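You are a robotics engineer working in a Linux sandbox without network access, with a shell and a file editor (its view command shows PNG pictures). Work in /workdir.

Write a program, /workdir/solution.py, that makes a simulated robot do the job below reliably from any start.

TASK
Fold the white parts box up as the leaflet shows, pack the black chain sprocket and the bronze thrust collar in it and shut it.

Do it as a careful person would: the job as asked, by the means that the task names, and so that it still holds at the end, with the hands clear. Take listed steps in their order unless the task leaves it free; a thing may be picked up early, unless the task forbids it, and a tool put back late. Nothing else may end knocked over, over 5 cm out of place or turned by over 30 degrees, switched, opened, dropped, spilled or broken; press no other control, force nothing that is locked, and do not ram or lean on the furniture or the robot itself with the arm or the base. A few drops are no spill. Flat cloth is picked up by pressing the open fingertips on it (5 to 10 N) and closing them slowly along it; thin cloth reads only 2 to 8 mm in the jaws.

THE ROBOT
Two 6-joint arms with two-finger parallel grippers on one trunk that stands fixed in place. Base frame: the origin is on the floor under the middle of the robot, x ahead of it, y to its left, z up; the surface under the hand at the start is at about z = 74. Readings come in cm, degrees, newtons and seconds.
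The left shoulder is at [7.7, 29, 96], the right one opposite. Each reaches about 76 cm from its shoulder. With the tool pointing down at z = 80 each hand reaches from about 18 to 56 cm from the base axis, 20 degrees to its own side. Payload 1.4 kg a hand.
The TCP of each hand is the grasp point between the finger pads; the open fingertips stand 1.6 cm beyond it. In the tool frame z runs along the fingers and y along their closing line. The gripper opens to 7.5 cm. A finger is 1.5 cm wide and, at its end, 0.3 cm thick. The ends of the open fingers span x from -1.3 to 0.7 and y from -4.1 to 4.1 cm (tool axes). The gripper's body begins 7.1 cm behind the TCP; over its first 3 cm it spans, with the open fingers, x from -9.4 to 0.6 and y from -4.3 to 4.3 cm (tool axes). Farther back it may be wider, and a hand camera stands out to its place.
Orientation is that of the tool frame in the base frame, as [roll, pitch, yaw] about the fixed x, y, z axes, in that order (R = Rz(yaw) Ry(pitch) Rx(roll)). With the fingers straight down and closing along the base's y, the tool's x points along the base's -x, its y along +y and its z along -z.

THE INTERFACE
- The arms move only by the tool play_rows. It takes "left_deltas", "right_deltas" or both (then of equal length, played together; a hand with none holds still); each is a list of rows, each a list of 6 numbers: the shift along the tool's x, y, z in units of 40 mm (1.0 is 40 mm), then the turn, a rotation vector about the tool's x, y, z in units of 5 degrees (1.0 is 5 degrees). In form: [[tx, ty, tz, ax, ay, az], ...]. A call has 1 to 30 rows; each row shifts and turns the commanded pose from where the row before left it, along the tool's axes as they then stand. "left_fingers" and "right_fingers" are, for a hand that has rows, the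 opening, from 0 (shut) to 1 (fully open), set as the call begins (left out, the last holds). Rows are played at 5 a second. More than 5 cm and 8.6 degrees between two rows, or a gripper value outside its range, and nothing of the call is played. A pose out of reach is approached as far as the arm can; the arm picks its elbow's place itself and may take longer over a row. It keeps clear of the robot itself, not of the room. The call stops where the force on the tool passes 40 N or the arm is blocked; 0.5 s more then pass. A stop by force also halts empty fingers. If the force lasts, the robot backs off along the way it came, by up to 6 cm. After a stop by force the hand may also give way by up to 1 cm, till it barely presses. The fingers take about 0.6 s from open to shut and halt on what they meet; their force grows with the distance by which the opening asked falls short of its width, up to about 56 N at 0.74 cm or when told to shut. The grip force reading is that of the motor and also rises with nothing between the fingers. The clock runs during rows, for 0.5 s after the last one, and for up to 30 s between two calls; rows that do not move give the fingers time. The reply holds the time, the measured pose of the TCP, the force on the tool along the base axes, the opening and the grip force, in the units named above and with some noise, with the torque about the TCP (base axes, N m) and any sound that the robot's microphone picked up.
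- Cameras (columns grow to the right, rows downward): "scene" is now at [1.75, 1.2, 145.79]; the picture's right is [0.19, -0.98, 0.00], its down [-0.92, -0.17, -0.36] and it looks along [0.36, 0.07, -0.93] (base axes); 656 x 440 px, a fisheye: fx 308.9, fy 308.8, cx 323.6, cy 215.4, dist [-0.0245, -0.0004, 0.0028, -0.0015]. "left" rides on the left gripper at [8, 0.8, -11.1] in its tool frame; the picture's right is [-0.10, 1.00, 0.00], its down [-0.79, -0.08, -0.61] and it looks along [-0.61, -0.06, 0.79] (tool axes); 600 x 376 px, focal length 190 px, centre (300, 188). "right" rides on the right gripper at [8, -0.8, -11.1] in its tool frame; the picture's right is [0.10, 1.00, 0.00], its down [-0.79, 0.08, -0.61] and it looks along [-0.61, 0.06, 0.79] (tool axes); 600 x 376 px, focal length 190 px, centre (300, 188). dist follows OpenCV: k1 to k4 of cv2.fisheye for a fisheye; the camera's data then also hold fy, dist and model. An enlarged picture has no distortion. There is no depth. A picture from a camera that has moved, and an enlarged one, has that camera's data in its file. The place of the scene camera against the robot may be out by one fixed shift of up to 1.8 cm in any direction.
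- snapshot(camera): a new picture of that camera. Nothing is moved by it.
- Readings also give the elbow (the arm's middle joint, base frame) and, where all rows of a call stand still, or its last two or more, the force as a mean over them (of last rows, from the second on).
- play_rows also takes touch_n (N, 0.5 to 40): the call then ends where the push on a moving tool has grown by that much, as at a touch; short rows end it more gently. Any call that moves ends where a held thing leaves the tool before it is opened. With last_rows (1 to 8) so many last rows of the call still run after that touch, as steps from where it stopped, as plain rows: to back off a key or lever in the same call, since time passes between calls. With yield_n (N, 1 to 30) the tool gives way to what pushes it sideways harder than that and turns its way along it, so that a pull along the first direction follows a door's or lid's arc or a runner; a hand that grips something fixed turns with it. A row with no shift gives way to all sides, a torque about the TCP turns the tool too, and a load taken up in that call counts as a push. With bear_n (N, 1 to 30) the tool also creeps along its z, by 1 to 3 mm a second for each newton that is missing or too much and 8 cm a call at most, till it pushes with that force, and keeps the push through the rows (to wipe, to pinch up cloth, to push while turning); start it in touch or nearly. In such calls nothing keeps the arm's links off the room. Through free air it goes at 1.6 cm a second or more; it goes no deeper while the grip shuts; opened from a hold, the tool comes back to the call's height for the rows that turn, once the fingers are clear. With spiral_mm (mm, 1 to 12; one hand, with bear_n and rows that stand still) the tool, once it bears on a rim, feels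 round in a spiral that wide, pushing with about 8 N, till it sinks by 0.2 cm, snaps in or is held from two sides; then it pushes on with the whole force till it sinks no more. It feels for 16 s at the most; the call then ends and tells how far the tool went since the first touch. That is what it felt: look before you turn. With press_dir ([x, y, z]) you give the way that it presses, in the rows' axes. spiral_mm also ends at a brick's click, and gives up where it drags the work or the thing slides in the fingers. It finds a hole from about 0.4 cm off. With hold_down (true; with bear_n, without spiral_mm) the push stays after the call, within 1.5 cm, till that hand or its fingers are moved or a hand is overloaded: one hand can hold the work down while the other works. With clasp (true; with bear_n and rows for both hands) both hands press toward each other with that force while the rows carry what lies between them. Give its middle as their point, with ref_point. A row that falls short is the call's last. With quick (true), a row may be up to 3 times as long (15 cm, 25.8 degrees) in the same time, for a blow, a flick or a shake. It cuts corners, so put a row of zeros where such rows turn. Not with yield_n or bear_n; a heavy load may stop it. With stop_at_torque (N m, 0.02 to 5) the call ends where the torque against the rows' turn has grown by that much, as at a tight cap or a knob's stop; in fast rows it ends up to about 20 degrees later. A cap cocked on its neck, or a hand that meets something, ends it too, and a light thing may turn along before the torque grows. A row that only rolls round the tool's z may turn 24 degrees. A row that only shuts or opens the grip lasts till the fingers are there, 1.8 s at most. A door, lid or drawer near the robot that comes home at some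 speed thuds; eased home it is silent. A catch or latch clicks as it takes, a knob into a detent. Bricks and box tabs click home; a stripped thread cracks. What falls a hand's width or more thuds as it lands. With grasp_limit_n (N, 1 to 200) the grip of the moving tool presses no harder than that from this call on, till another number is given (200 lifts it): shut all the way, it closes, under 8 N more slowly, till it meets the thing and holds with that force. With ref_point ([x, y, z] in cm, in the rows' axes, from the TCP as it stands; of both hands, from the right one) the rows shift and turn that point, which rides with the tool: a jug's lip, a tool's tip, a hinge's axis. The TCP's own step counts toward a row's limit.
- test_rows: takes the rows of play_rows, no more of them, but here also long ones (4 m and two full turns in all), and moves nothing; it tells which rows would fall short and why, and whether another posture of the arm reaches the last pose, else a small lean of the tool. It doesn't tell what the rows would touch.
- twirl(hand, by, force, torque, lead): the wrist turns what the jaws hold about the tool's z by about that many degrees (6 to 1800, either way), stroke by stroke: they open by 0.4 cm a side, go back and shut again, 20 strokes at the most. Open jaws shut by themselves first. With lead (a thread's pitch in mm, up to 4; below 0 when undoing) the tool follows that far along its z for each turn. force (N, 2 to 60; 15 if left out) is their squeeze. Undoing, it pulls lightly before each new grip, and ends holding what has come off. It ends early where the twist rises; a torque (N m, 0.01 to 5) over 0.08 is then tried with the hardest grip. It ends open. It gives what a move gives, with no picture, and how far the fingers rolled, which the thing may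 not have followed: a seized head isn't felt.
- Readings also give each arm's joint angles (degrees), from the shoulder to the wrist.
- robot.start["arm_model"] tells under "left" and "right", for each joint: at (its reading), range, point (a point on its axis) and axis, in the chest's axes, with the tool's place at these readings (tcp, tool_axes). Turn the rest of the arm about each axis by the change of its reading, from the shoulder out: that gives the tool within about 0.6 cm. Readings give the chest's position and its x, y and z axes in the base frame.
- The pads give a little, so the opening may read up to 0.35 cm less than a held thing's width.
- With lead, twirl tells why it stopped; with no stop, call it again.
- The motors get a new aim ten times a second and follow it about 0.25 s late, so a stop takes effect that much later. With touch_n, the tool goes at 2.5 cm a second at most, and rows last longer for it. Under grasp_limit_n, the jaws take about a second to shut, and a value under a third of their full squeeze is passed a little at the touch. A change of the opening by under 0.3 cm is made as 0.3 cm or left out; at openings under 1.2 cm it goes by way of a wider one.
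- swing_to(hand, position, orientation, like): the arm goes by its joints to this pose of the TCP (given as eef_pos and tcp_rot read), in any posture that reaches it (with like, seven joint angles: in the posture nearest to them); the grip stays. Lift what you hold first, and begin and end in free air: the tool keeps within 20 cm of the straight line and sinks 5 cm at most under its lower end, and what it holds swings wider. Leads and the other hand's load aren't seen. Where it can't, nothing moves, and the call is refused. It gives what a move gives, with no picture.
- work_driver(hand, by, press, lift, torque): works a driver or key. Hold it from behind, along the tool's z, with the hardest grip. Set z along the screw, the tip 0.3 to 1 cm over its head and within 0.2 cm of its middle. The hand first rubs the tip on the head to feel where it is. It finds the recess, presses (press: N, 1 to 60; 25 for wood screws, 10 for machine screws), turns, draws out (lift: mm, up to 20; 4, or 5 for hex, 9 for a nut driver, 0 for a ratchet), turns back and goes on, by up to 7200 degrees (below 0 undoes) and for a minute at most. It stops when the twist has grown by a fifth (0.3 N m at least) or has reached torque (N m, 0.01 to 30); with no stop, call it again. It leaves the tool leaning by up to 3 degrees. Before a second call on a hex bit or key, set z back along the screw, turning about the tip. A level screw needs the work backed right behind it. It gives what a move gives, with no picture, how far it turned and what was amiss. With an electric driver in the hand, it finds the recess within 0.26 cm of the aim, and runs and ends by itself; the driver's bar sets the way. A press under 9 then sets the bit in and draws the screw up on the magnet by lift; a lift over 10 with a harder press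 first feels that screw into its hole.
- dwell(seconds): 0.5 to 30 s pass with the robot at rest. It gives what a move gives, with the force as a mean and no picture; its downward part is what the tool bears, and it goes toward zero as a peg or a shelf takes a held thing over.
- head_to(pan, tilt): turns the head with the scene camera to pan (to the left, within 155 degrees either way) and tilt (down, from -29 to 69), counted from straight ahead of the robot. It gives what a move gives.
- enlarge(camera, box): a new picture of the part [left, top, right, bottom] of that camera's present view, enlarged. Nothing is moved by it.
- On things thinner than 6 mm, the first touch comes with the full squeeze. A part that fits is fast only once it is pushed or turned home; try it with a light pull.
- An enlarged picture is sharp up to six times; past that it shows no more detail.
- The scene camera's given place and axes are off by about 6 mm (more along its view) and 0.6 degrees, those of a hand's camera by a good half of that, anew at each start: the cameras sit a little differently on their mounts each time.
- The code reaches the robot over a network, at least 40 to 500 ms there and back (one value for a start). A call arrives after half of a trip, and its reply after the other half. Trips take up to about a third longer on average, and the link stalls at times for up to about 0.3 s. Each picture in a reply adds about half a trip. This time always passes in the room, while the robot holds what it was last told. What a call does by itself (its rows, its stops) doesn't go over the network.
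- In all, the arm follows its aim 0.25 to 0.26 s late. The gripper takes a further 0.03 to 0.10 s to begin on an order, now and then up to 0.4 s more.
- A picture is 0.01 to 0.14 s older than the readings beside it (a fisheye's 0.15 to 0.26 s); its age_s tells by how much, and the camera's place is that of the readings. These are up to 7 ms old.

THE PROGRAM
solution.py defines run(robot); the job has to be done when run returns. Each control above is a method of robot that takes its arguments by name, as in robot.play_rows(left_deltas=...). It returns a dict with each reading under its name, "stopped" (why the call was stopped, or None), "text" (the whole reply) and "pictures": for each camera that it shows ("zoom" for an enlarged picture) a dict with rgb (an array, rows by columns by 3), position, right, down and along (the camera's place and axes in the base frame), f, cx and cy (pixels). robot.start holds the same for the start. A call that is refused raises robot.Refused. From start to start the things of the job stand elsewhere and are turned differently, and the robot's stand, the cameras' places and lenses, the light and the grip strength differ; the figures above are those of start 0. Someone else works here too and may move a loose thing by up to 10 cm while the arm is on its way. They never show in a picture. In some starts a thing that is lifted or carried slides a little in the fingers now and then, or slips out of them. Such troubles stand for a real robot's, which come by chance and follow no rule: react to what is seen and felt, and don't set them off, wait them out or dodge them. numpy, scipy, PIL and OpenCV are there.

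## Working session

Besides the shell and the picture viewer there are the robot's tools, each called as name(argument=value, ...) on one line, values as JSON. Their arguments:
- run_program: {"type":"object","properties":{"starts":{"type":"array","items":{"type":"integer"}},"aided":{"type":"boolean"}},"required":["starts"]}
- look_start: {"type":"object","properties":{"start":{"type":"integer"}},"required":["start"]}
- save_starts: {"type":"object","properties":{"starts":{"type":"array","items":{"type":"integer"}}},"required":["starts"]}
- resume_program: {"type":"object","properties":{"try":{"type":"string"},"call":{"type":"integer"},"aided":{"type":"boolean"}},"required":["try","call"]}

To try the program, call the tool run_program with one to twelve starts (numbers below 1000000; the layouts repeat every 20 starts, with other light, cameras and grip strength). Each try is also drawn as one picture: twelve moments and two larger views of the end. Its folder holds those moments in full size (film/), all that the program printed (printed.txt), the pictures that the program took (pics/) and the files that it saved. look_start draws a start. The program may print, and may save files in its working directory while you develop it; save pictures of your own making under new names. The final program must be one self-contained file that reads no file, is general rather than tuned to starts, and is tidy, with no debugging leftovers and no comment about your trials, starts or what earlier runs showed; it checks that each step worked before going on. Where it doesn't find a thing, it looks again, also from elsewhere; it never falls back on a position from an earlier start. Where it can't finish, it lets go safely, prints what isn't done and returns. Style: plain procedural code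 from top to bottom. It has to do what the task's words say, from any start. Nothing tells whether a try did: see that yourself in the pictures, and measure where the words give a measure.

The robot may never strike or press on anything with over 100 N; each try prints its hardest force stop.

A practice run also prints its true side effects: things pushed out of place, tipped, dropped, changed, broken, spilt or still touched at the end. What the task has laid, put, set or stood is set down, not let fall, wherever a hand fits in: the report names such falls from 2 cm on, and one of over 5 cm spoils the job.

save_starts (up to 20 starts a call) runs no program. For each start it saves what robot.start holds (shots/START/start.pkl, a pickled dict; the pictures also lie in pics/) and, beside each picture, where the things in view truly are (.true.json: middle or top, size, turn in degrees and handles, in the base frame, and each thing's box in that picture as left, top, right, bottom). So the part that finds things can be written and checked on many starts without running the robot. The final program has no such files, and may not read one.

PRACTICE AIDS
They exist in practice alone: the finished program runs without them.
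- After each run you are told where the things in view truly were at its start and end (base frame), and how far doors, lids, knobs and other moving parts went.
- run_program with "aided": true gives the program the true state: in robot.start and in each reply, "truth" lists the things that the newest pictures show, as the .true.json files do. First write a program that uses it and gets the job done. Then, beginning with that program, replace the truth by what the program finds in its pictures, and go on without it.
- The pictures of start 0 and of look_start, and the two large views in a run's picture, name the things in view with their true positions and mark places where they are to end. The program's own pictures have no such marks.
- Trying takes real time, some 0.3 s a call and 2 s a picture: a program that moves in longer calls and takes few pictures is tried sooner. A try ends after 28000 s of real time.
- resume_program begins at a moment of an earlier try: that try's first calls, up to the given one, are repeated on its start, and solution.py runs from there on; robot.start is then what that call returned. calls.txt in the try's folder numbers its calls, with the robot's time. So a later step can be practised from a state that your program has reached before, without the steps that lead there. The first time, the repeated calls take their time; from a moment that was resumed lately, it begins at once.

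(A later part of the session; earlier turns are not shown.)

```bash
cd /workdir; cat src/h_two.py src/k_pack.py; cat dev/dbg0.py dev/dbg1.py
```

```text
# ---------------------------------------------------------------- folding with one hand while the other holds the blank

def on_panel(name, point, angles):
    """A point of the flat blank and its panel's axes, in the box frame, with creases at these angles."""
    x = np.r_[0, 0, 0, S.x[3:]]
    for crease, degrees in angles.items():
        x[SLOT[crease]] = np.radians(degrees)
    turn, shift = (frames[NAMES.index(name)] for frames in panel_frames(x)[:2])
    return turn @ point + shift - [0, 0, TABLE], turn


def on_blank(v, lean):
    """Poses that press on the flat blank at v, leaning towards +v."""
    return [(np.array([0, v, 2 * HALF_CARD]) + 2 * pointing(x)[:, 0], pointing(x, lean, 90)) for x in (0, 180)]


def at_front(heading, v=-6.9, height=6.1, u=0):
    """The pose that presses on the rolled wall, with the backs of the fingers nearly level."""
    return np.array([u, v, height]), pointing(heading, 38, heading + 180)


def over(pose):
    """The pose drawn back along the fingers until they clear the walls."""
    point, R = pose
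    return point - R[:, 2] * (8 - point[2]) / -R[2, 2], R


def hold_blank(way):
    holder = other(way.arm)
    travel(holder, *over(way.hold), 0, alone=False)
    touch_down(holder, way.hold, 12)


def release_blank(way):
    move(other(way.arm), [(way.hold[0] + [0, 0, 0.5], way.hold[1])], force=[0, 0, 0], rows=2)
    move(other(way.arm), [over(way.hold)])
    park(other(way.arm))


EAR_START = 32  # closing the open fingers at this angle takes a straight ear along
EAR_END = 147
EAR_LEAST = {-1: 78, 1: 81}  # front and back; a back ear that stands out farther jams the back wall


def on_ear(work, degrees, up=0):
    """The pose with the fingers astride the ear's top edge."""
    _, s, t = work.name
    point, turn = on_panel(work.name, [s * (11.3 + up), t * 11.1, 0], {work.name: degrees, ("side", s): 82 + up})
    x, z = np.array([0, work.facing, 0]), np.array([-s, 0, 0])
    return point, turn @ np.c_[x, np.cross(z, x), z]


def ways_to_turn(ear, holds):
    """Each way to turn an ear while the other hand takes one of these holds."""
    ways = []
    for arm, facing, hold in product(S.arms.values(), (-1, 1), holds):
        way = SimpleNamespace(arm=arm, name=ear, facing=facing, hold=hold)
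        held, free = [on_ear(way, x) for x in (EAR_START, 90, EAR_END)], [on_ear(way, x, 6) for x in (EAR_START, 90)]
        way.poses, way.ready = [(arm, held + free, 3.5), (other(arm), [hold] * 3 + [over(hold)] * 2, 0)], free[0]
        ways.append(way)
    return ways


def fold_ear(ways):
    """Turns an ear in by its top edge and overbends it until it stays nearly square to its wall."""
    name, rest = ways[0].name, KEPT * EAR_END
    for _ in range(4):
        way = arrive(ways)
        arm = way.arm
        if angle(name) > EAR_LEAST[name[2]]:
            return
        start = max(angle(name), EAR_START)
        S.doubt = {name: (0, 115)}
        hold_blank(way)
        move(arm, [on_ear(way, start, up) for up in (6, 3, 0)], opening=OPEN if start < 60 else 4)
        move(arm, [on_ear(way, start)], opening=0, rows=4, grasp_limit_n=20)
        move(arm, [on_ear(way, x) for x in arc(start, EAR_END, 7.5)], turn_speed=40, rows=(EAR_END - start) // 7.5 + 27)
        move(arm, [on_ear(way, x) for x in arc(EAR_END, rest, 7.5)], turn_speed=40)
        move(arm, [on_ear(way, rest)], opening=3.5, rows=2)
        move(arm, [on_ear(way, rest, 6)])
        release_blank(way)
        expect(name, rest)
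    raise Failed(f"the {name} won't stay in")


def mend_ears(_):
    """Turns the back ears in again where they have opened."""
    for ear in (("ear", s, 1) for s in (-1, 1)):
        if angle(ear) < EAR_LEAST[1]:
            fold_ear(ways_to_turn(ear, [at_front(x) for x in (70, 90, 110)]))


# The roll (the sum of the angles of the wall top's two creases), how far down the inner wall the
# fingertip is, the tool's lean and its opening. Sliding towards the wall's end draws the top over.
ROLL_PATH = ((45, 3.3, -40, 5), (70, 3.3, -40, 5.6), (95, 3.3, -35, 6), (115, 3.4, -28, 5.6), (130, 3.5, -20, 4.6),
             (135, 3.6, -16, 3.5), (150, 3.8, -8, 2.7), (165, 4.0, -2, 1.9))


def behind(way, front, roll, radius=3.3, lean=-40, opening=0):
    """The pose with the inner fingertip behind the inner wall, or under its end while that is low."""
    lead = np.interp(roll, [0, 18, 45, 100], [0, 9, 9, 0])
    edge = on_panel("inner", [-1.2 * way.side, -19.2, -HALF_CARD],
                    {"front": front, "top": roll / 2 - lead, "inner": roll / 2 + lead})[0]
    downward = -slope(way, max(front + roll, 103 + lean))
    depth = min(np.interp(front + roll, [60, 110], [2, 5.36 - radius]), (edge[2] - 0.4) / max(-downward[2], 0.01))
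    return edge + depth * downward + slope(way, lean) * (opening / 2 + 0.25 * (front + roll < 140)), leaning(way, lean)


def astride(way, height):
    """The pose with the fingers astride the rolled wall."""
    return np.array([-1.2 * way.side, -7.33, height]), leaning(way, 0)


def on_side(way, degrees, up=0):
    """The pose with the other hand's fingers astride a side wall, leaning towards the lid."""
    point = on_panel(("side", way.side), [way.side * (11.1 + up), 2.8 + 0.4 * up, 0], {("side", way.side): degrees})[0]
    return point, spin(1, way.side * np.radians(90 - degrees)) @ pointing(90, 37, 90)


def ways_to_roll():
    ways = []
    for arm, side in product(S.arms.values(), (-1, 1)):
        way = SimpleNamespace(arm=arm, name="inner", heading=90 - 90 * side, out=np.array([0, -1.0, 0]), side=side)
        way.ready = np.array([0, -15, 10]), leaning(way, -15)
        poses = [way.ready, behind(way, 0, 18), behind(way, 45, 30)] + [behind(way, 90, *ROLL_PATH[k]) for k in (0, 4)]
        holder = [on_side(way, 77, 4)] + [on_side(way, 77)] * 2 + [on_side(way, 91)] * 3 + [on_side(way, 91, 4)]
        way.poses = [(arm, poses + [astride(way, 1.5), astride(way, 8.5)], 3.5), (other(arm), holder, 3)]
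        ways.append(way)
    return ways


def roll_front(ways):
    """Raises the front wall and rolls the inner wall down over the ears until its tabs click.

    The other hand holds a side wall upright, as a stop for the front wall.
    """
    way = arrive(ways)
    arm, holder, side = way.arm, other(way.arm), angle(("side", way.side))
    front, roll = angle("front"), angle("top") + angle("inner")
    travel(holder, *on_side(way, side, 4), 4, alone=False)
    move(holder, [on_side(way, side)])
    move(holder, [on_side(way, side)], opening=0, rows=4, force=[0, 0, -6])
    loosen(POSE, [0.5, 0.5, 0.02])
    look(arm)
    point, R = behind(way, front, roll)
    move(arm, [(point + [0, -4, 5], R)], opening=0, rows=6)
    move(arm, [(point + [0, -2.5, 0.3], R), (point, R)], speed=6)
    states = [(x, roll + (x - front) / 5) for x in arc(front, 70, 12)]
    move(arm, [behind(way, *state) for state in states], speed=5)
    for opening in (2.5, 5):
        move(arm, [behind(way, *states[-1], opening=opening)], opening=opening)
    move(holder, [on_side(way, 91)], speed=2, rows=5)
    S.heard, S.doubt = "", {"front": (0, 92), "inner": (0, 130)}
    for state in ROLL_PATH:
        if state[0] > roll:
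            press = np.interp(state[0], [45, 95, 135, 165], [0, 3, 5, 14])
            move(arm, [behind(way, 90, *state)], opening=state[3], speed=3, force=[0, 0, -press], grasp_limit_n=30)
    for _ in range(5):
        move(arm, [astride(way, 1.6)], opening=0, rows=6, force=[0, 4, -14])
        if "click" in S.heard:
            break
        move(arm, [astride(way, 2)], opening=1.5, rows=3, force=[0, 3, 0])
        move(arm, [astride(way, 4)])
        move(arm, [astride(way, 4)], opening=0, rows=4, grasp_limit_n=10)
        move(arm, [astride(way, 3.5)], speed=1, force=[0, 3, -18], rows=4)
        move(arm, [astride(way, 1.8)], speed=1.5, force=[0, 3, -20], rows=4)
    zoom()
    move(arm, [astride(way, 1.5)], force=[0, 0, 0], rows=2)
    move(arm, [astride(way, 1.5)], opening=3, rows=3)
    move(arm, [astride(way, 8.5)])
    move(holder, [on_side(way, 90)], opening=2.5, force=[0, 0, 0], rows=3)
    move(holder, [on_side(way, 90, 4)])
    park(holder)
    zoom()
    S.doubt = {("ear", way.side, 1): (45, 100)}
    if "click" not in S.heard:
        expect("front", 55)
        S.x[[SLOT["top"], SLOT["inner"]]] = np.radians([48, 56])
        S.doubt.update(front=(30, 92), inner=(30, 130))
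        raise Failed("the tabs haven't clicked")
    for name in (("side", -1), ("side", 1), ("ear", -1, -1), ("ear", 1, -1)):
        S.x[SLOT[name]] = np.pi / 2
    S.x[[SLOT["top"], SLOT["inner"]]] = np.radians([80, 100])
    expect("front", 90)


# ---------------------------------------------------------------- handling the parts

HUB_GRIP = 0.5  # the fingertips' height for taking a part by its hub, just over its flange


def grips(arm, places):
    """The least leaning way to hold a part that suits all these places: a tool orientation for each."""
    points = np.array([[[*place, TABLE + height] for place in places] for height in (HUB_GRIP, 9)])
    back = [np.degrees(np.arctan2(*(arm.base[:2] - place)[::-1])) for place in places]
    for lean in sorted(range(-15, 46, 5), key=abs):
        for turn in (0, 20, -20, 45, -45, 70, -70):
            R = np.array([pointing(x + turn, lean, x + turn) for x in back])
            q = aims_for(arm, points, np.stack([R, R]))
            centres, radii = balls(arm, q, OPEN)
            if slack(arm, q).min() > 5 and (room_gap(centres) - radii).min() > 1.2:
                return R
    raise Failed("a part is out of reach")


def steer(arm, point, R, **options):
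    """Goes to a pose and makes up for most of what the arm misses it by. Gives the point aimed at."""
    move(arm, [(point, R)], **options)
    miss = where(arm) - point
    if norm(miss) > 0.3:
        point = point - 0.6 * miss
        move(arm, [(point, R)])
    return point


def take(arm, part, R):
    """Looks at a part from near by, takes it by its hub and lifts it a little."""
    travel(arm, *to_box(np.r_[part.place, TABLE + 9], R), OPEN)
    for height in (6, 2.5):
        places = find_discs(picture(arm.hand), *(part.place[:, None] + np.arange(-9, 9, 0.2)))
        places = [place for place in places if norm(place - part.place) < 4]
        if not places:
            raise Failed("a part isn't where it was")
        part.place = places[0]
        point, turn = to_box(np.r_[part.place, TABLE + height], R)
        move(arm, [(point, turn)], speed=6)
    point = steer(arm, point - [0, 0, 1.55], turn, speed=4)
    move(arm, [(point, turn)], opening=0, rows=4, grasp_limit_n=15)
    if arm.opening > 3.5:  # a fingertip has met the flange
        move(arm, [(point + [0, 0, 0.5], turn)], opening=arm.opening + 0.8, rows=3)
        move(arm, [(point + [0, 0, 0.5], turn)], opening=0, rows=4, grasp_limit_n=15)
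    move(arm, [(point, turn)], opening=max(arm.opening + 0.7, 3.6), rows=2)
    move(arm, [(point - [0, 0, 0.5], turn)], speed=2, force=[0, 0, -3], rows=3)
    move(arm, [(point - [0, 0, 0.5], turn)], opening=0, rows=4, grasp_limit_n=50)
    arm.loaded = True
    convey(arm, [(point + [0, 0, 1], turn)], speed=4, force=[0, 0, 0])


def convey(arm, poses, **options):
    """Moves the part in the fingers. It may shift in them, but not leave them."""
    for pose in poses:
        try:
            move(arm, [pose], **options)
        except Failed as trouble:
            if "left the tool" not in str(trouble) or arm.opening < 2:
                raise
            move(arm, [pose], **options)
        if arm.opening < 2:
            raise Failed("the part isn't in the fingers")


def set_down(arm, point, R):
    """Lowers the part in the fingers until it bears on what lies at this point, and lets go."""
    convey(arm, [(point + [0, 0, 2], R)], speed=6)
    point = steer(arm, point + [0, 0, 1.6], R) - [0, 0, 1.6 - HUB_GRIP]
    convey(arm, [(point, R)], speed=1.5, force=[0, 0, -4], rows=6)
    move(arm, [(point, R)], force=[0, 0, 0], opening=arm.opening + 1.2, rows=3)
    arm.loaded = False
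    move(arm, [(point + [0, 0, 8.5], R)])


def put_aside():
    """Moves the parts to the right, off the blank's way and within easy reach."""
    arm = S.arms["right"]
    spots = np.stack(np.meshgrid(np.arange(S.table_edge + 6, 52), np.arange(max(S.table_end + 6, -33), -10)), -1).reshape(-1, 2)
    spots = spots[(abs(norm(spots - arm.base[:2]) - 34) < 11) & (room_gap(np.insert(spots, 2, TABLE, 1)) > 9)]
    for part, second in (S.parts, S.parts[::-1]):
        rim = blank_rims(S.x[None, POSE])[0, :, :2]
        free = spots[(norm(spots - second.place) > 9) & (norm(spots[:, None] - rim).min(1) > 6)]
        worth = norm(free - [33, 10]) - 0.15 * norm(free - part.place)
        upright = grips(arm, [part.place])[0, 2, 2] < -0.999
        if len(free) and not (upright and norm(part.place - [33, 10]) > worth.max() - 3):
            spot = free[worth.argmax()]
            start, end = grips(arm, [part.place, spot])
            take(arm, part, start)
            convey(arm, [to_box(np.r_[part.place, TABLE + 2.7], start), to_box(np.r_[spot, TABLE + 2.7], end)], speed=12)
            set_down(arm, *to_box(np.r_[spot, TABLE], end))
            part.place = spot


def ways_to_pack():
    """The two parts side by side on the floor, set in with the fingers closing across the box."""
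    ways = []
    for R in map(pointing, (90, 270)):
        spots = [np.array([u, 0, 2 * HALF_CARD]) + ahead * R[:, 0] for u, ahead in ((-2.9, 0.3), (2.9, 2.4))]
        poses = [(spot + [0, 0, up], R) for spot in spots for up in (HUB_GRIP, 9)]
        ways.append(SimpleNamespace(arm=S.arms["right"], spots=spots, R=R, ready=(np.array([0, 0, 10]), R),
                                    poses=[(S.arms["right"], poses, 4.5)]))
    return ways


def pack(ways):
    """Sets the parts into the box."""
    for k, part in enumerate(S.parts):
        if not part.packed:
            way = arrive(ways)
            arm, R = way.arm, grips(way.arm, [part.place])[0]
            take(arm, part, R)
            start = to_box(np.r_[part.place, TABLE + 7.8], R)
            convey(arm, [start, (way.spots[k] + [0, 0, 7.5], way.R)], speed=14, turn_speed=40)
            set_down(arm, way.spots[k], way.R)
            part.packed = True
import pickle, time, json
np.set_printoptions(precision=2, suppress=True, linewidth=200)
def overlay(view,x,good=None,k=2):
    e=edges_in_view(view,x); im=cv2.resize(view.rgb[:,:,::-1],None,fx=k,fy=k,interpolation=cv2.INTER_CUBIC)
    for i in np.where(e.seen)[0]:
        cv2.circle(im,tuple(((e.pixels[i]+0.5)*k*4-2).round().astype(int).tolist()),5,(0,200,0) if good is None or good[i] else (0,0,255),-1,shift=2)
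    return im
import sys, base64, zlib
LOG=[]; CALLS=[0]
class Counting:
    def __init__(s,r): s.r=r; s.Refused=r.Refused; s.start=r.start
    def __getattr__(s,n):
        def f(**k):
            CALLS[0]+=1; r=getattr(s.r,n)(**k)
            if 'truth' in r: S.truth={t['name']:t for t in r['truth']}
            return r
        return f
_read=read
def read(reply):
    for l in reply['text'].split('\n'):
        if not l.startswith(('left_','right_','chest','head','time_s','left joints','right joints','stops so far')): trace('  >>',l[:200])
    S.time=reply['time_s']; S.grip={h:reply[h+'_gripper_force'] for h in HANDS}
    if 'out of reach' in reply['text']: trace('SHORT ROW')
    return _read(reply)
TN={'front':'front wall','top':'wall top','inner':'inner wall','back':'back wall','lid':'lid','flap':'lid flap'}
for s,a in ((-1,'left'),(1,'right')):
    TN['side',s]=a+' side'; TN['wing',s]=a+' lid wing'; TN['ear',s,-1]=a+' front ear'; TN['ear',s,1]=a+' back ear'
def short(n): return n if isinstance(n,str) else n[0][0]+''.join('-+'[k>0] for k in n[1:])
def true_x():
    x=S.x.copy(); T=getattr(S,'truth',{}); b=T.get('white parts box')
    for n,t in TN.items():
        if 'white parts box '+t in T: x[SLOT[n]]=np.radians(T['white parts box '+t]['now'])
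    if b: x[:3]=b['centre'][0],b['centre'][1],np.radians(b['yaw'])
    else:
        _,_,ax,pv=panel_frames(np.r_[0,0,0,x[3:]])
        for n in ('back','front','lid','inner','flap'):
            t=T.get('white parts box '+TN[n])
            if t:
                k=NAMES.index(n); x[2]=np.arctan2(t['axis'][1],t['axis'][0])-np.arctan2(ax[k][1],ax[k][0]); x[:2]=t['pivot'][:2]-(spin(2,x[2])@pv[k])[:2]; break
    if x[SLOT['front']]<0.8 and 'white parts box wall top' in T and 'white parts box inner wall' in T: x[SLOT['inner']]+=x[SLOT['top']]; x[SLOT['top']]=0
    x[2]=S.x[2]+(x[2]-S.x[2]+np.pi)%(2*np.pi)-np.pi
    return x
def state():
    T=getattr(S,'truth',{}); b=T.get('white parts box')
    return ' '.join(f"{short(n)}={T['white parts box '+t]['now']:.0f}" for n,t in TN.items() if 'white parts box '+t in T and abs(T['white parts box '+t]['now'])>1.5)+(f" B{b['centre']},{b['yaw']:.0f},{b['tilt']}" if b else '')
TRACE=open('trace.txt','w')
def trace(*a): print(*a,file=TRACE,flush=True)
def say(tag,out=False):
    trace('==',f'{S.time:.0f} #{CALLS[0]}',tag,state())
    if out: print(f'{S.time:.0f} #{CALLS[0]}',tag,state())
def savelog(): pickle.dump((S.arms,LOG,S.table_edge),open('log.pkl','wb'))
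_play=play
def play(arm,aims,**k):
    try: r=None; _play(arm,aims,**k); r=True
    except Failed as e: r=False; err=e
    f=sys._getframe(1)
    while f.f_code.co_name in('move','glide','<listcomp>'): f=f.f_back
    at=k.get('at',TIP); aim=(pose_at(arm,arm.aim,at)[0]-[S.x[0],S.x[1],TABLE])@spin(2,S.x[2])
    trace(f'#{CALLS[0]} {f.f_code.co_name}:{f.f_lineno-f.f_code.co_firstlineno}',arm.hand[0],aim.round(1),'d',(where(arm,at)-aim).round(1),'F',(arm.felt@spin(2,S.x[2])).round(),f'op {arm.opening:.2f} g {S.grip[arm.hand]:.0f}','' if r else 'STOP',state())
    if not r: raise err
_see=see
def see(view,creases,roughly=False):
    x0,c0=S.x.copy(),S.cov.copy(); t=time.time(); ok=_see(view,creases,roughly); xt=true_x(); d=S.x-xt; LOG.append((view,x0.copy(),c0.copy(),creases,xt,roughly))
    wrong={short(n):round(float(np.degrees(d[SLOT[n]])),1) for n in NAMES[1:] if abs(d[SLOT[n]])>0.035}
    msg=f"  look {len(LOG)-1} #{CALLS[0]} {view.name[0]} ok={ok} {S.good.sum() if ok else 0}/{S.share if ok else 0:.2f} dpose {d[:2].round(1)} {np.degrees(d[2]):.1f} {wrong} {time.time()-t:.1f}s "+state(); trace(msg)
    if AIDED and (not ok and S.cov[0,0]>2.2 or ok and  (norm(d[:2])>3 or abs(d[2])>0.08 or abs(np.delete(d,[SLOT['top'],SLOT['inner']])[3:15]).max()>0.15)):
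        trace('VISION RESET'); S.x,S.cov=x0,c0; S.x[:17]=xt[:17]; S.x[:2]+=getattr(S,'off',0); S.x[PLAY]=0; forget(POSE,[.3,.3,.02]); forget(CREASES,.02); forget(PLAY,0.003)
        S.x,S.cov,_,S.good=fit(view,S.x,S.x,S.cov,(8,5,3,2)); S.share=0; return True
    if ok: S.off=d[:2]
    return ok
AIDED=True; RETRY=False
def wrap(name):
    f=globals()[name]
    def g(*a,**k):
        r=f(*a,**k); say(name+' '+' '.join(short(x.name) + ' '+x.arm.hand[0] if hasattr(x,'name') and hasattr(x,'arm') else str(np.round(x,1)) for x in a if hasattr(x,'name') or isinstance(x,(int,float,np.ndarray)))); return r
    globals()[name]=g
for n in 'drag carry prise bend press_over fold_ear roll_front let_go pack lift_lid shut_lid'.split():
    if n in globals(): wrap(n)
def zoom(cen=(0,0,3),size=110):
    if not hasattr(S,'scene'): S.scene=make_view('scene',S.robot.snapshot(camera='scene')['pictures']['scene'])
    q=project(S.scene,S.scene.p,S.scene.R,to_room(cen,np.eye(3))[0])
    S.robot.enlarge(camera='scene',box=[int(q[0]-size/2),int(q[1]-size/2),int(q[0]+size/2),int(q[1]+size/2)])
def checkpoint(tag):
    keep={k:v for k,v in vars(S).items() if k not in('robot','scene','seen','way','heard','next_steps')}
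    pickle.dump((keep,CALLS[0]),open(f'ck_{tag}.pkl','wb')); say('CHECKPOINT '+tag); savelog()
def restore(robot,blob):
    keep,CALLS[0]=pickle.loads(zlib.decompress(base64.b64decode(blob))); vars(S).update(keep); S.robot=Counting(robot); S.way=None; S.heard=''; S.next_steps=[]; read(robot.start)
    for a in S.arms.values(): a.loaded=False
def begin(robot):
    global T0; T0=time.time()
    try:
        get_ready(Counting(robot))
        P=[S.truth[k]['centre'][:2] for k in ('black chain sprocket','bronze thrust collar') if k in getattr(S,'truth',{})]
        trace('room',S.table_edge,S.table_end,S.leaflet.foot,S.leaflet.half_width,S.leaflet.axes[:,0],[p.place for p in S.parts],P)
        for h in HANDS: trace("mount",S.x[MOUNT[h]][6:9],np.degrees(S.x[MOUNT[h]][9:]),np.degrees(S.x[MOUNT[h]][:6]))
        attempt(put_aside); trace('parts',[p.place for p in S.parts]); checkpoint('0')
    finally: savelog()
def resync(robot, blob, call):
    restore(robot, blob); CALLS[0] = call; S.next_steps=[]
    read(robot.start)
    for arm in S.arms.values():
        p, R = forward(arm, arm.q)[2:]
        swing(arm, inverse(arm, p + [0, 0, 1], R))
    S.robot.snapshot(camera='scene'); read(S.robot.dwell(seconds=0.5)); S.x[:17] = true_x()[:17]
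def do_steps(first=0,last=99):
    steps=list_steps()
    try:
        for k,(do,ways,*goal) in enumerate(steps):
            if first<=k<last:
                S.next_steps=[step[1] for step in steps[k+1:] if step[1]]; _=0
                if RETRY: attempt(do,ways,*goal)
                else: do(ways,*goal)
                S.next_steps=[]; checkpoint(str(k+1))
    finally: savelog()

def finish(body):
    try: body()
    except Failed as e: print('FAILED',e)
    say('end',True); print('real',round(time.time()-T0))
T0=time.time()
```

```bash
cd /workdir; cat tmp/g.sh tr.sh; tmp/g.sh 047 18 380 460 | cut -c1-170; cat runs/047_start18/printed.txt | tail -5
```

```text
#!/bin/bash
./tr.sh $1 $2 $3 $4 330 | sed 's/front=[0-9]* //; s/ s[-+]=[0-9]*//g; s/ e[-+][-+]=[0-9]*//g; s/ w[-+]=[0-9]*//g; s/top=[0-9]* inner=[0-9]* //' | cut -c1-${5:-190}
#!/bin/bash
# tr.sh RUN START FROM TO  : trace lines between call numbers
awk -v a=$3 -v b=$4 '{ if (match($0,/#[0-9]+/)) n=substr($0,RSTART+1,RLENGTH-1)+0; if (n>=a && n<=b) print }' runs/$(printf %03d $1)_start$2/trace.txt | sed 's/  */ /g; s/\[ /[/g; s/ \]/]/g; s/\. / /g; s/\.\]/]/g' | cut -c1-${5:-170}
#380 prise:11 r [6.7 22 2.3] d [-1.9 -0.1 -1.4] F [1 3 17] op 1.62 g 0 B[43.8, 17.9, 74.2],156,0
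#381 prise:12 r [6.7 22 2.3] d [-1.7 -0.1 -1.4] F [-0 2 12] op 1.17 g 8 B[43.8, 17.9, 74.2],156,0
#382 prise:13 r [7.5 22 2.5] d [0 -0.1 0.2] F [-3 -3 4] op 7.47 g 0 B[43.8, 17.9, 74.2],156,0
#383 prise:14 r [8.1 22 5.3] d [-0.1 -0.2 -0.3] F [-3 -7 -0] op 7.50 g 0 B[43.8, 17.9, 74.2],156,0
== 837 #383 prise w+ r B[43.8, 17.9, 74.2],156,0
#384 travel:9 r [9 22 10.1] d [-0 -0.1 -0.2] F [-1 -6 -1] op 7.50 g 0 B[43.8, 17.9, 74.2],156,0
 look 52 #385 r ok=False 0/0.00 dpose [0.2 0] 0.0 {'w+': -62.6} 0.3s B[43.8, 17.9, 74.2],156,0
 look 53 #385 r ok=False 0/0.00 dpose [0.2 0] 0.0 {'w+': -62.6} 0.6s B[43.8, 17.9, 74.2],156,0
VISION RESET
#386 pin:2 r [6.5 22 1.3] d [-0.2 -0.1 0.1] F [1 0 1] op 7.50 g 0 B[43.8, 17.9, 74.2],156,0
#387 pin:3 r [6.5 22 0.3] d [-0.2 -0 0.1] F [2 0 19] op 7.48 g 0 B[43.8, 17.9, 74.2],156,0
#388 press_over:10 r [5.4 22 1] d [-0.2 -0.1 0] F [5 5 17] op 5.33 g 0 B[43.8, 17.9, 74.2],156,0
#389 press_over:10 r [4.3 22 1.3] d [-0.3 -0.1 -0] F [5 5 17] op 3.47 g 0 B[43.8, 17.9, 74.2],156,0
#390 press_over:10 r [3.6 22 0.8] d [0.2 -0.1 -0] F [5 2 16] op 1.73 g 0 B[43.8, 17.9, 74.2],157,0
#391 press_over:10 r [4.3 22 1.3] d [0 -0.2 0.1] F [-4 -4 14] op 3.57 g 0 B[43.8, 17.9, 74.2],157,0
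#392 press_over:10 r [6 22 0.9] d [0.2 -0.1 0.2] F [-0 -4 16] op 6.52 g 0 B[43.8, 17.9, 74.2],157,0
#393 press_over:11 r [6.1 22 6.3] d [-0 0.2 -0.6] F [-0 -1 -3] op 6.57 g 0 B[43.7, 17.8, 74.2],157,0
== 859 #393 press_over w+ r 159.3 B[43.7, 17.8, 74.2],157,0
#394 travel:9 r [9 22 10.1] d [0.1 -0.3 -0.1] F [0 -1 -2] op 7.47 g 0 B[43.7, 17.8, 74.2],157,0
 look 54 #395 r ok=True 122/0.88 dpose [0 0.2] -0.7 {} 0.9s B[43.7, 17.8, 74.2],157,0
== 861 #395 CHECKPOINT 10 B[43.7, 17.8, 74.2],157,0
#396 park:3 r [-7 57.6 23.6] d [-0.1 -0.2 0.2] F [-3 -1 2] op 7.47 g 0 B[43.7, 17.8, 74.2],157,0
#397 travel:9 l [3.2 29.2 10.1] d [-0.2 1.1 -0.2] F [7 -4 0] op 7.50 g 0 B[43.7, 17.8, 74.2],157,0
 look 55 #398 l ok=True 165/0.75 dpose [0.1 0.1] -0.7 {} 0.1s inner=50 B[43.7, 17.8, 74.2],157,0
#399 pin:2 l [3.2 29 1] d [-0.2 0.6 -0.2] F [1 1 3] op 7.50 g 0 inner=50 B[43.7, 17.8, 74.2],157,0
#400 pin:3 l [3.2 29 -0] d [-0.1 0.7 0.4] F [1 -2 29] op 7.45 g 0 inner=50 B[43.7, 17.8, 74.2],157,0
#401 prise:6 l [3.2 28.7 -0] d [-0.2 1.7 0.3] F [1 3 21] op 5.57 g 5 inner=50 B[43.7, 17.7, 74.2],157,0
#402 prise:9 l [3.2 29.4 0.5] d [-0.1 1 0.1] F [-2 6 23] op 4.88 g 13 inner=50 flap=6 B[43.6, 17.5, 74.2],157,0
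#403 prise:11 l [3.2 28.4 1.9] d [-0.2 1 0.1] F [1 2 23] op 4.28 g 7 inner=50 flap=45 B[43.7, 17.6, 74.2],157,0
#404 prise:12 l [3.2 28.4 1.9] d [-0.3 1 0.2] F [1 2 18] op 4.28 g 8 inner=50 flap=46 B[43.7, 17.6, 74.2],157,0
#405 prise:13 l [3.2 29.7 2.5] d [-0.3 1.2 0.6] F [2 -0 4] op 7.44 g 0 inner=50 flap=23 B[43.7, 17.6, 74.2],157,0
#406 prise:14 l [3.2 30.2 5.3] d [-0.3 0.5 -0.2] F [6 -4 0] op 7.48 g 0 inner=50 flap=23 B[43.7, 17.7, 74.2],157,0
== 891 #406 prise flap l inner=50 flap=23 B[43.7, 17.7, 74.2],157,0
#407 rise:5 l [3.2 30.2 8] d [-0.2 0.2 -0.9] F [-0 -1 -2] op 7.48 g 0 inner=50 flap=23 B[43.7, 17.7, 74.2],157,0
#408 travel:9 l [3.2 29.2 10.1] d [-0.3 0.3 -0.1] F [7 -5 -0] op 7.48 g 0 inner=50 flap=23 B[43.7, 17.7, 74.2],157,0
 look 56 #409 l ok=True 181/0.78 dpose [0.1 0.2] -0.5 {'flap': -2.8, 's-': 2.4} 0.4s inner=50 flap=23 B[43.7, 17.7, 74.2],157,0
#410 pin:2 l [3.2 28.7 1.2] d [-0.3 0.3 -0.3] F [1 1 1] op 7.48 g 0 inner=50 flap=23 B[43.7, 17.7, 74.2],157,0
#411 pin:3 l [3.2 28.7 0.2] d [-0.1 0.2 -0.1] F [-0 4 27] op 7.45 g 0 inner=50 flap=23 B[43.7, 17.7, 74.2],157,0
#412 prise:6 l [3.2 28.4 0.2] d [-0.3 0.4 0.1] F [-4 5 23] op 6.69 g 10 inner=50 flap=23 B[43.7, 17.6, 74.2],157,0
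#413 prise:9 l [3.2 28.5 0.5] d [-0.1 0.4 0] F [-1 4 23] op 6.34 g 8 inner=50 flap=30 B[43.7, 17.6, 74.2],157,0
#414 prise:11 l [3.2 27.5 2.3] d [-0.4 -0.6 -0.6] F [1 -1 24] op 3.53 g 0 inner=50 flap=105 B[43.7, 17.6, 74.2],157,0
#415 prise:12 l [3.2 27.5 2.3] d [-0.5 -0.4 -1.2] F [0 -1 15] op 0.27 g 13 inner=50 flap=132 B[43.7, 17.5, 74.2],157,0
#416 prise:13 l [3.2 28.3 2.5] d [-0.5 1.4 0.6] F [0 2 3] op 7.45 g 0 inner=50 flap=73 B[43.7, 17.5, 74.2],157,0
#417 prise:14 l [3.2 28.8 5.3] d [-0.3 0.5 -0.2] F [6 -4 0] op 7.50 g 0 inner=50 flap=73 B[43.8, 17.8, 74.2],157,0
== 913 #417 prise flap l inner=50 flap=73 B[43.8, 17.8, 74.2],157,0
#418 rise:5 l [3.2 28.8 8] d [-0.2 0.3 -0.8] F [-1 0 -1] op 7.50 g 0 inner=50 flap=73 B[43.8, 17.8, 74.2],157,0
#419 travel:9 l [3.2 29.2 10.1] d [-0.2 0.4 -0.1] F [7 -5 -0] op 7.50 g 0 inner=50 flap=73 B[43.8, 17.8, 74.2],157,0
 look 57 #420 l ok=False 0/0.00 dpose [-0 0.1] -0.5 {'flap': -47.9, 's-': 2.4} 0.3s inner=50 flap=73 B[43.8, 17.8, 74.2],157,0
 look 58 #420 l ok=False 0/0.00 dpose [-0 0.1] -0.5 {'flap': -47.9, 's-': 2.4} 0.4s inner=50 flap=73 B[43.8, 17.8, 74.2],157,0
VISION RESET
#421 pin:2 l [3.2 26.7 1.3] d [-0.4 0.3 -0.2] F [-2 1 2] op 7.50 g 0 inner=50 flap=73 B[43.8, 17.8, 74.2],157,0
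#422 pin:3 l [3.2 26.7 0.3] d [-0.4 0.4 0.1] F [1 1 21] op 7.48 g 0 inner=50 flap=73 B[43.8, 17.8, 74.2],157,0
#423 press_over:10 l [3.2 25.7 1] d [-0.4 0.3 0.2] F [-3 3 16] op 5.35 g 0 inner=50 flap=88 B[43.8, 17.7, 74.2],157,0
#424 press_over:10 l [3.2 24.6 1.3] d [-0.5 0.3 0.3] F [-3 1 17] op 3.72 g 0 inner=50 flap=120 B[43.8, 17.7, 74.2],157,0
#425 press_over:10 l [3.2 23.6 0.7] d [-0.6 0.5 0.2] F [0 -0 20] op 1.28 g 5 inner=50 flap=163 B[43.8, 17.7, 74.2],157,0
#426 press_over:10 l [3.2 24.6 1.3] d [-0.6 0.6 0.3] F [1 0 15] op 3.50 g 0 inner=50 flap=118 B[43.8, 17.7, 74.2],157,0
#427 press_over:10 l [3.2 26.3 0.9] d [-0.5 0.6 0.1] F [4 -1 19] op 6.56 g 0 inner=50 flap=95 B[43.8, 17.7, 74.2],157,0
#428 press_over:11 l [3.2 26.4 6.3] d [-0.2 0.4 -0.6] F [5 -3 -1] op 6.60 g 0 inner=50 flap=95 B[43.9, 17.8, 74.2],156,0
== 936 #428 press_over flap l 166.1 inner=50 flap=95 B[43.9, 17.8, 74.2],156,0
#429 travel:9 l [3.2 29.2 10.1] d [-0.2 0.5 -0.1] F [7 -4 -1] op 7.50 g 0 inner=50 flap=95 B[43.9, 17.8, 74.2],156,0
 look 59 #430 l ok=True 149/0.75 dpose [0.1 0.2] 0.3 {'flap': -16.6} 1.0s inner=50 flap=95 B[43.9, 17.8, 74.2],156,0
VISION RESET
== 937 #430 CHECKPOINT 11 inner=50 flap=95 B[43.9, 17.8, 74.2],156,0
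#431 travel:9 l [-8 -0 9] d [-0.1 0.2 -1.1] F [-7 -0 -1] op 7.50 g 0 B[43.9, 17.8, 74.2],156,0
 look 60 #432 l ok=True 138/0.78 dpose [0.1 0.1] 0.2 {} 0.2s B[43.9, 17.8, 74.2],156,0
#433 carry:2 l [-8 -0 3.2] d [-0.3 0.3 -0.3] F [0 1 0] op 5.00 g 0 B[43.9, 17.8, 74.2],156,0
#434 carry:3 l [-8 -0 3.2] d [-0.1 0.3 -0.4] F [-1 1 5] op 0.21 g 55 B[44.3, 17.6, 74.1],156,0
#435 carry:7 l [-8 -0 3.2] d [0.1 0.9 -0.1] F [6 -3 1] op 0.21 g 54 flap=95 B[35.1, 5.3, 74.2],156,1
#436 carry:8 l [-8 -0 3.2] d [0.1 0.9 -0.2] F [2 -0 2] op 4.01 g 0 flap=95 B[35.0, 5.3, 74.2],156,0
== 953 #436 carry [35 6 -3.6] flap=95 B[35.0, 5.3, 74.2],156,0
#437 station:23 l [-8 -0 9] d [0.3 0.8 -0.9] F [-0 -1 -2] op 4.01 g 0 flap=95 B[35.0, 5.3, 74.2],156,0
 look 61 #438 l ok=True 115/0.71 dpose [-0.1 0.2] -0.1 {} 0.2s B[35.0, 5.3, 74.2],156,0
#439 park:3 l [20.5 -31 23.9] d [-0 0.6 -0.2] F [-3 -2 1] op 4.01 g 0 flap=95 B[35.0, 5.3, 74.2],156,0
#440 travel:9 r [-0 0 10] d [0.2 -0.3 0.1] F [1 9 0] op 7.47 g 0 B[35.0, 5.3, 74.2],156,0
 look 62 #441 r ok=True 113/0.83 dpose [-0.1 0.3] -0.0 {} 0.2s B[35.0, 5.3, 74.2],156,0
#442 travel:9 r [-27.8 25.4 9] d [-0.1 0.3 -0.5] F [-8 -4 0] op 7.47 g 0 flap=95 B[35.0, 5.3, 74.2],156,0
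#444 take:10 r [-27.3 26.1 6] d [0.1 -0.7 1.5] F [-5 -6 5] op 7.44 g 0 flap=95 B[35.0, 5.3, 74.2],156,0
#446 take:10 r [-27.2 26 0.5] d [-0 -0.9 0.4] F [-1 -0 2] op 7.47 g 0 flap=95 B[35.0, 5.3, 74.2],156,0
#447 take:12 r [-27.2 26.9 0.1] d [-0.2 -0.4 0.3] F [-6 -3 1] op 2.71 g 38 flap=95 B[35.0, 5.3, 74.2],156,0
#448 take:13 r [-27.2 26 2] d [0.3 -0.3 -0.7] F [1 0 -3] op 2.70 g 43 flap=95 B[35.0, 5.3, 74.2],156,0
#449 rise:5 r [-27.3 26 7.5] d [-0.1 -0.4 -0.7] F [0 1 -3] op 2.70 g 44 flap=95 B[35.0, 5.3, 74.2],156,0
#450 pack:8 r [-3.2 1 7.5] d [0.7 -0.4 -0.1] F [3 10 -2] op 2.70 g 44 B[35.0, 5.3, 74.2],156,0
#451 touch_down:2 r [-3.2 1 1.8] d [0.9 -0.4 -0.1] F [0 -1 0] op 2.70 g 44 B[35.0, 5.3, 74.2],156,0
#452 touch_down:3 r [-3.2 1 0.8] d [0.7 -0.5 0.2] F [2 4 6] op 2.70 g 44 B[35.0, 5.3, 74.1],156,0
#453 set_down:4 r [-3.2 1 0.8] d [0.9 -0.5 0.2] F [1 -0 4] op 4.09 g 0 B[35.0, 5.3, 74.1],156,0
#454 set_down:5 r [-3.2 1 9.3] d [0.9 -0.3 -0.6] F [0 -0 -3] op 4.10 g 0 B[35.0, 5.3, 74.1],156,0
#455 travel:9 r [-0 0 10] d [1.1 -0.2 -0.9] F [2 4 -1] op 7.50 g 0 B[35.0, 5.3, 74.1],156,0
 look 63 #456 r ok=True 105/0.82 dpose [-0.1 0.2] 0.0 {} 0.1s B[35.0, 5.3, 74.1],156,0
#457 travel:9 r [-18.7 29.5 9] d [0.1 -0.2 -0.1] F [-5 -2 0] op 7.50 g 0 flap=95 B[35.0, 5.3, 74.1],156,0
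#459 take:10 r [-18.4 29.2 6] d [0 -0.4 0.2] F [-0 0 2] op 7.50 g 0 flap=95 B[35.0, 5.3, 74.1],156,0
FAILED a part is out of reach
981 #454 end front=90 top=87 inner=92 flap=72 s-=89 w-=90 e--=90 e-+=83 s+=89 w+=92 e+-=90 e++=87 B[37.7, 5.5, 74.2],-155,0
real 1298
```

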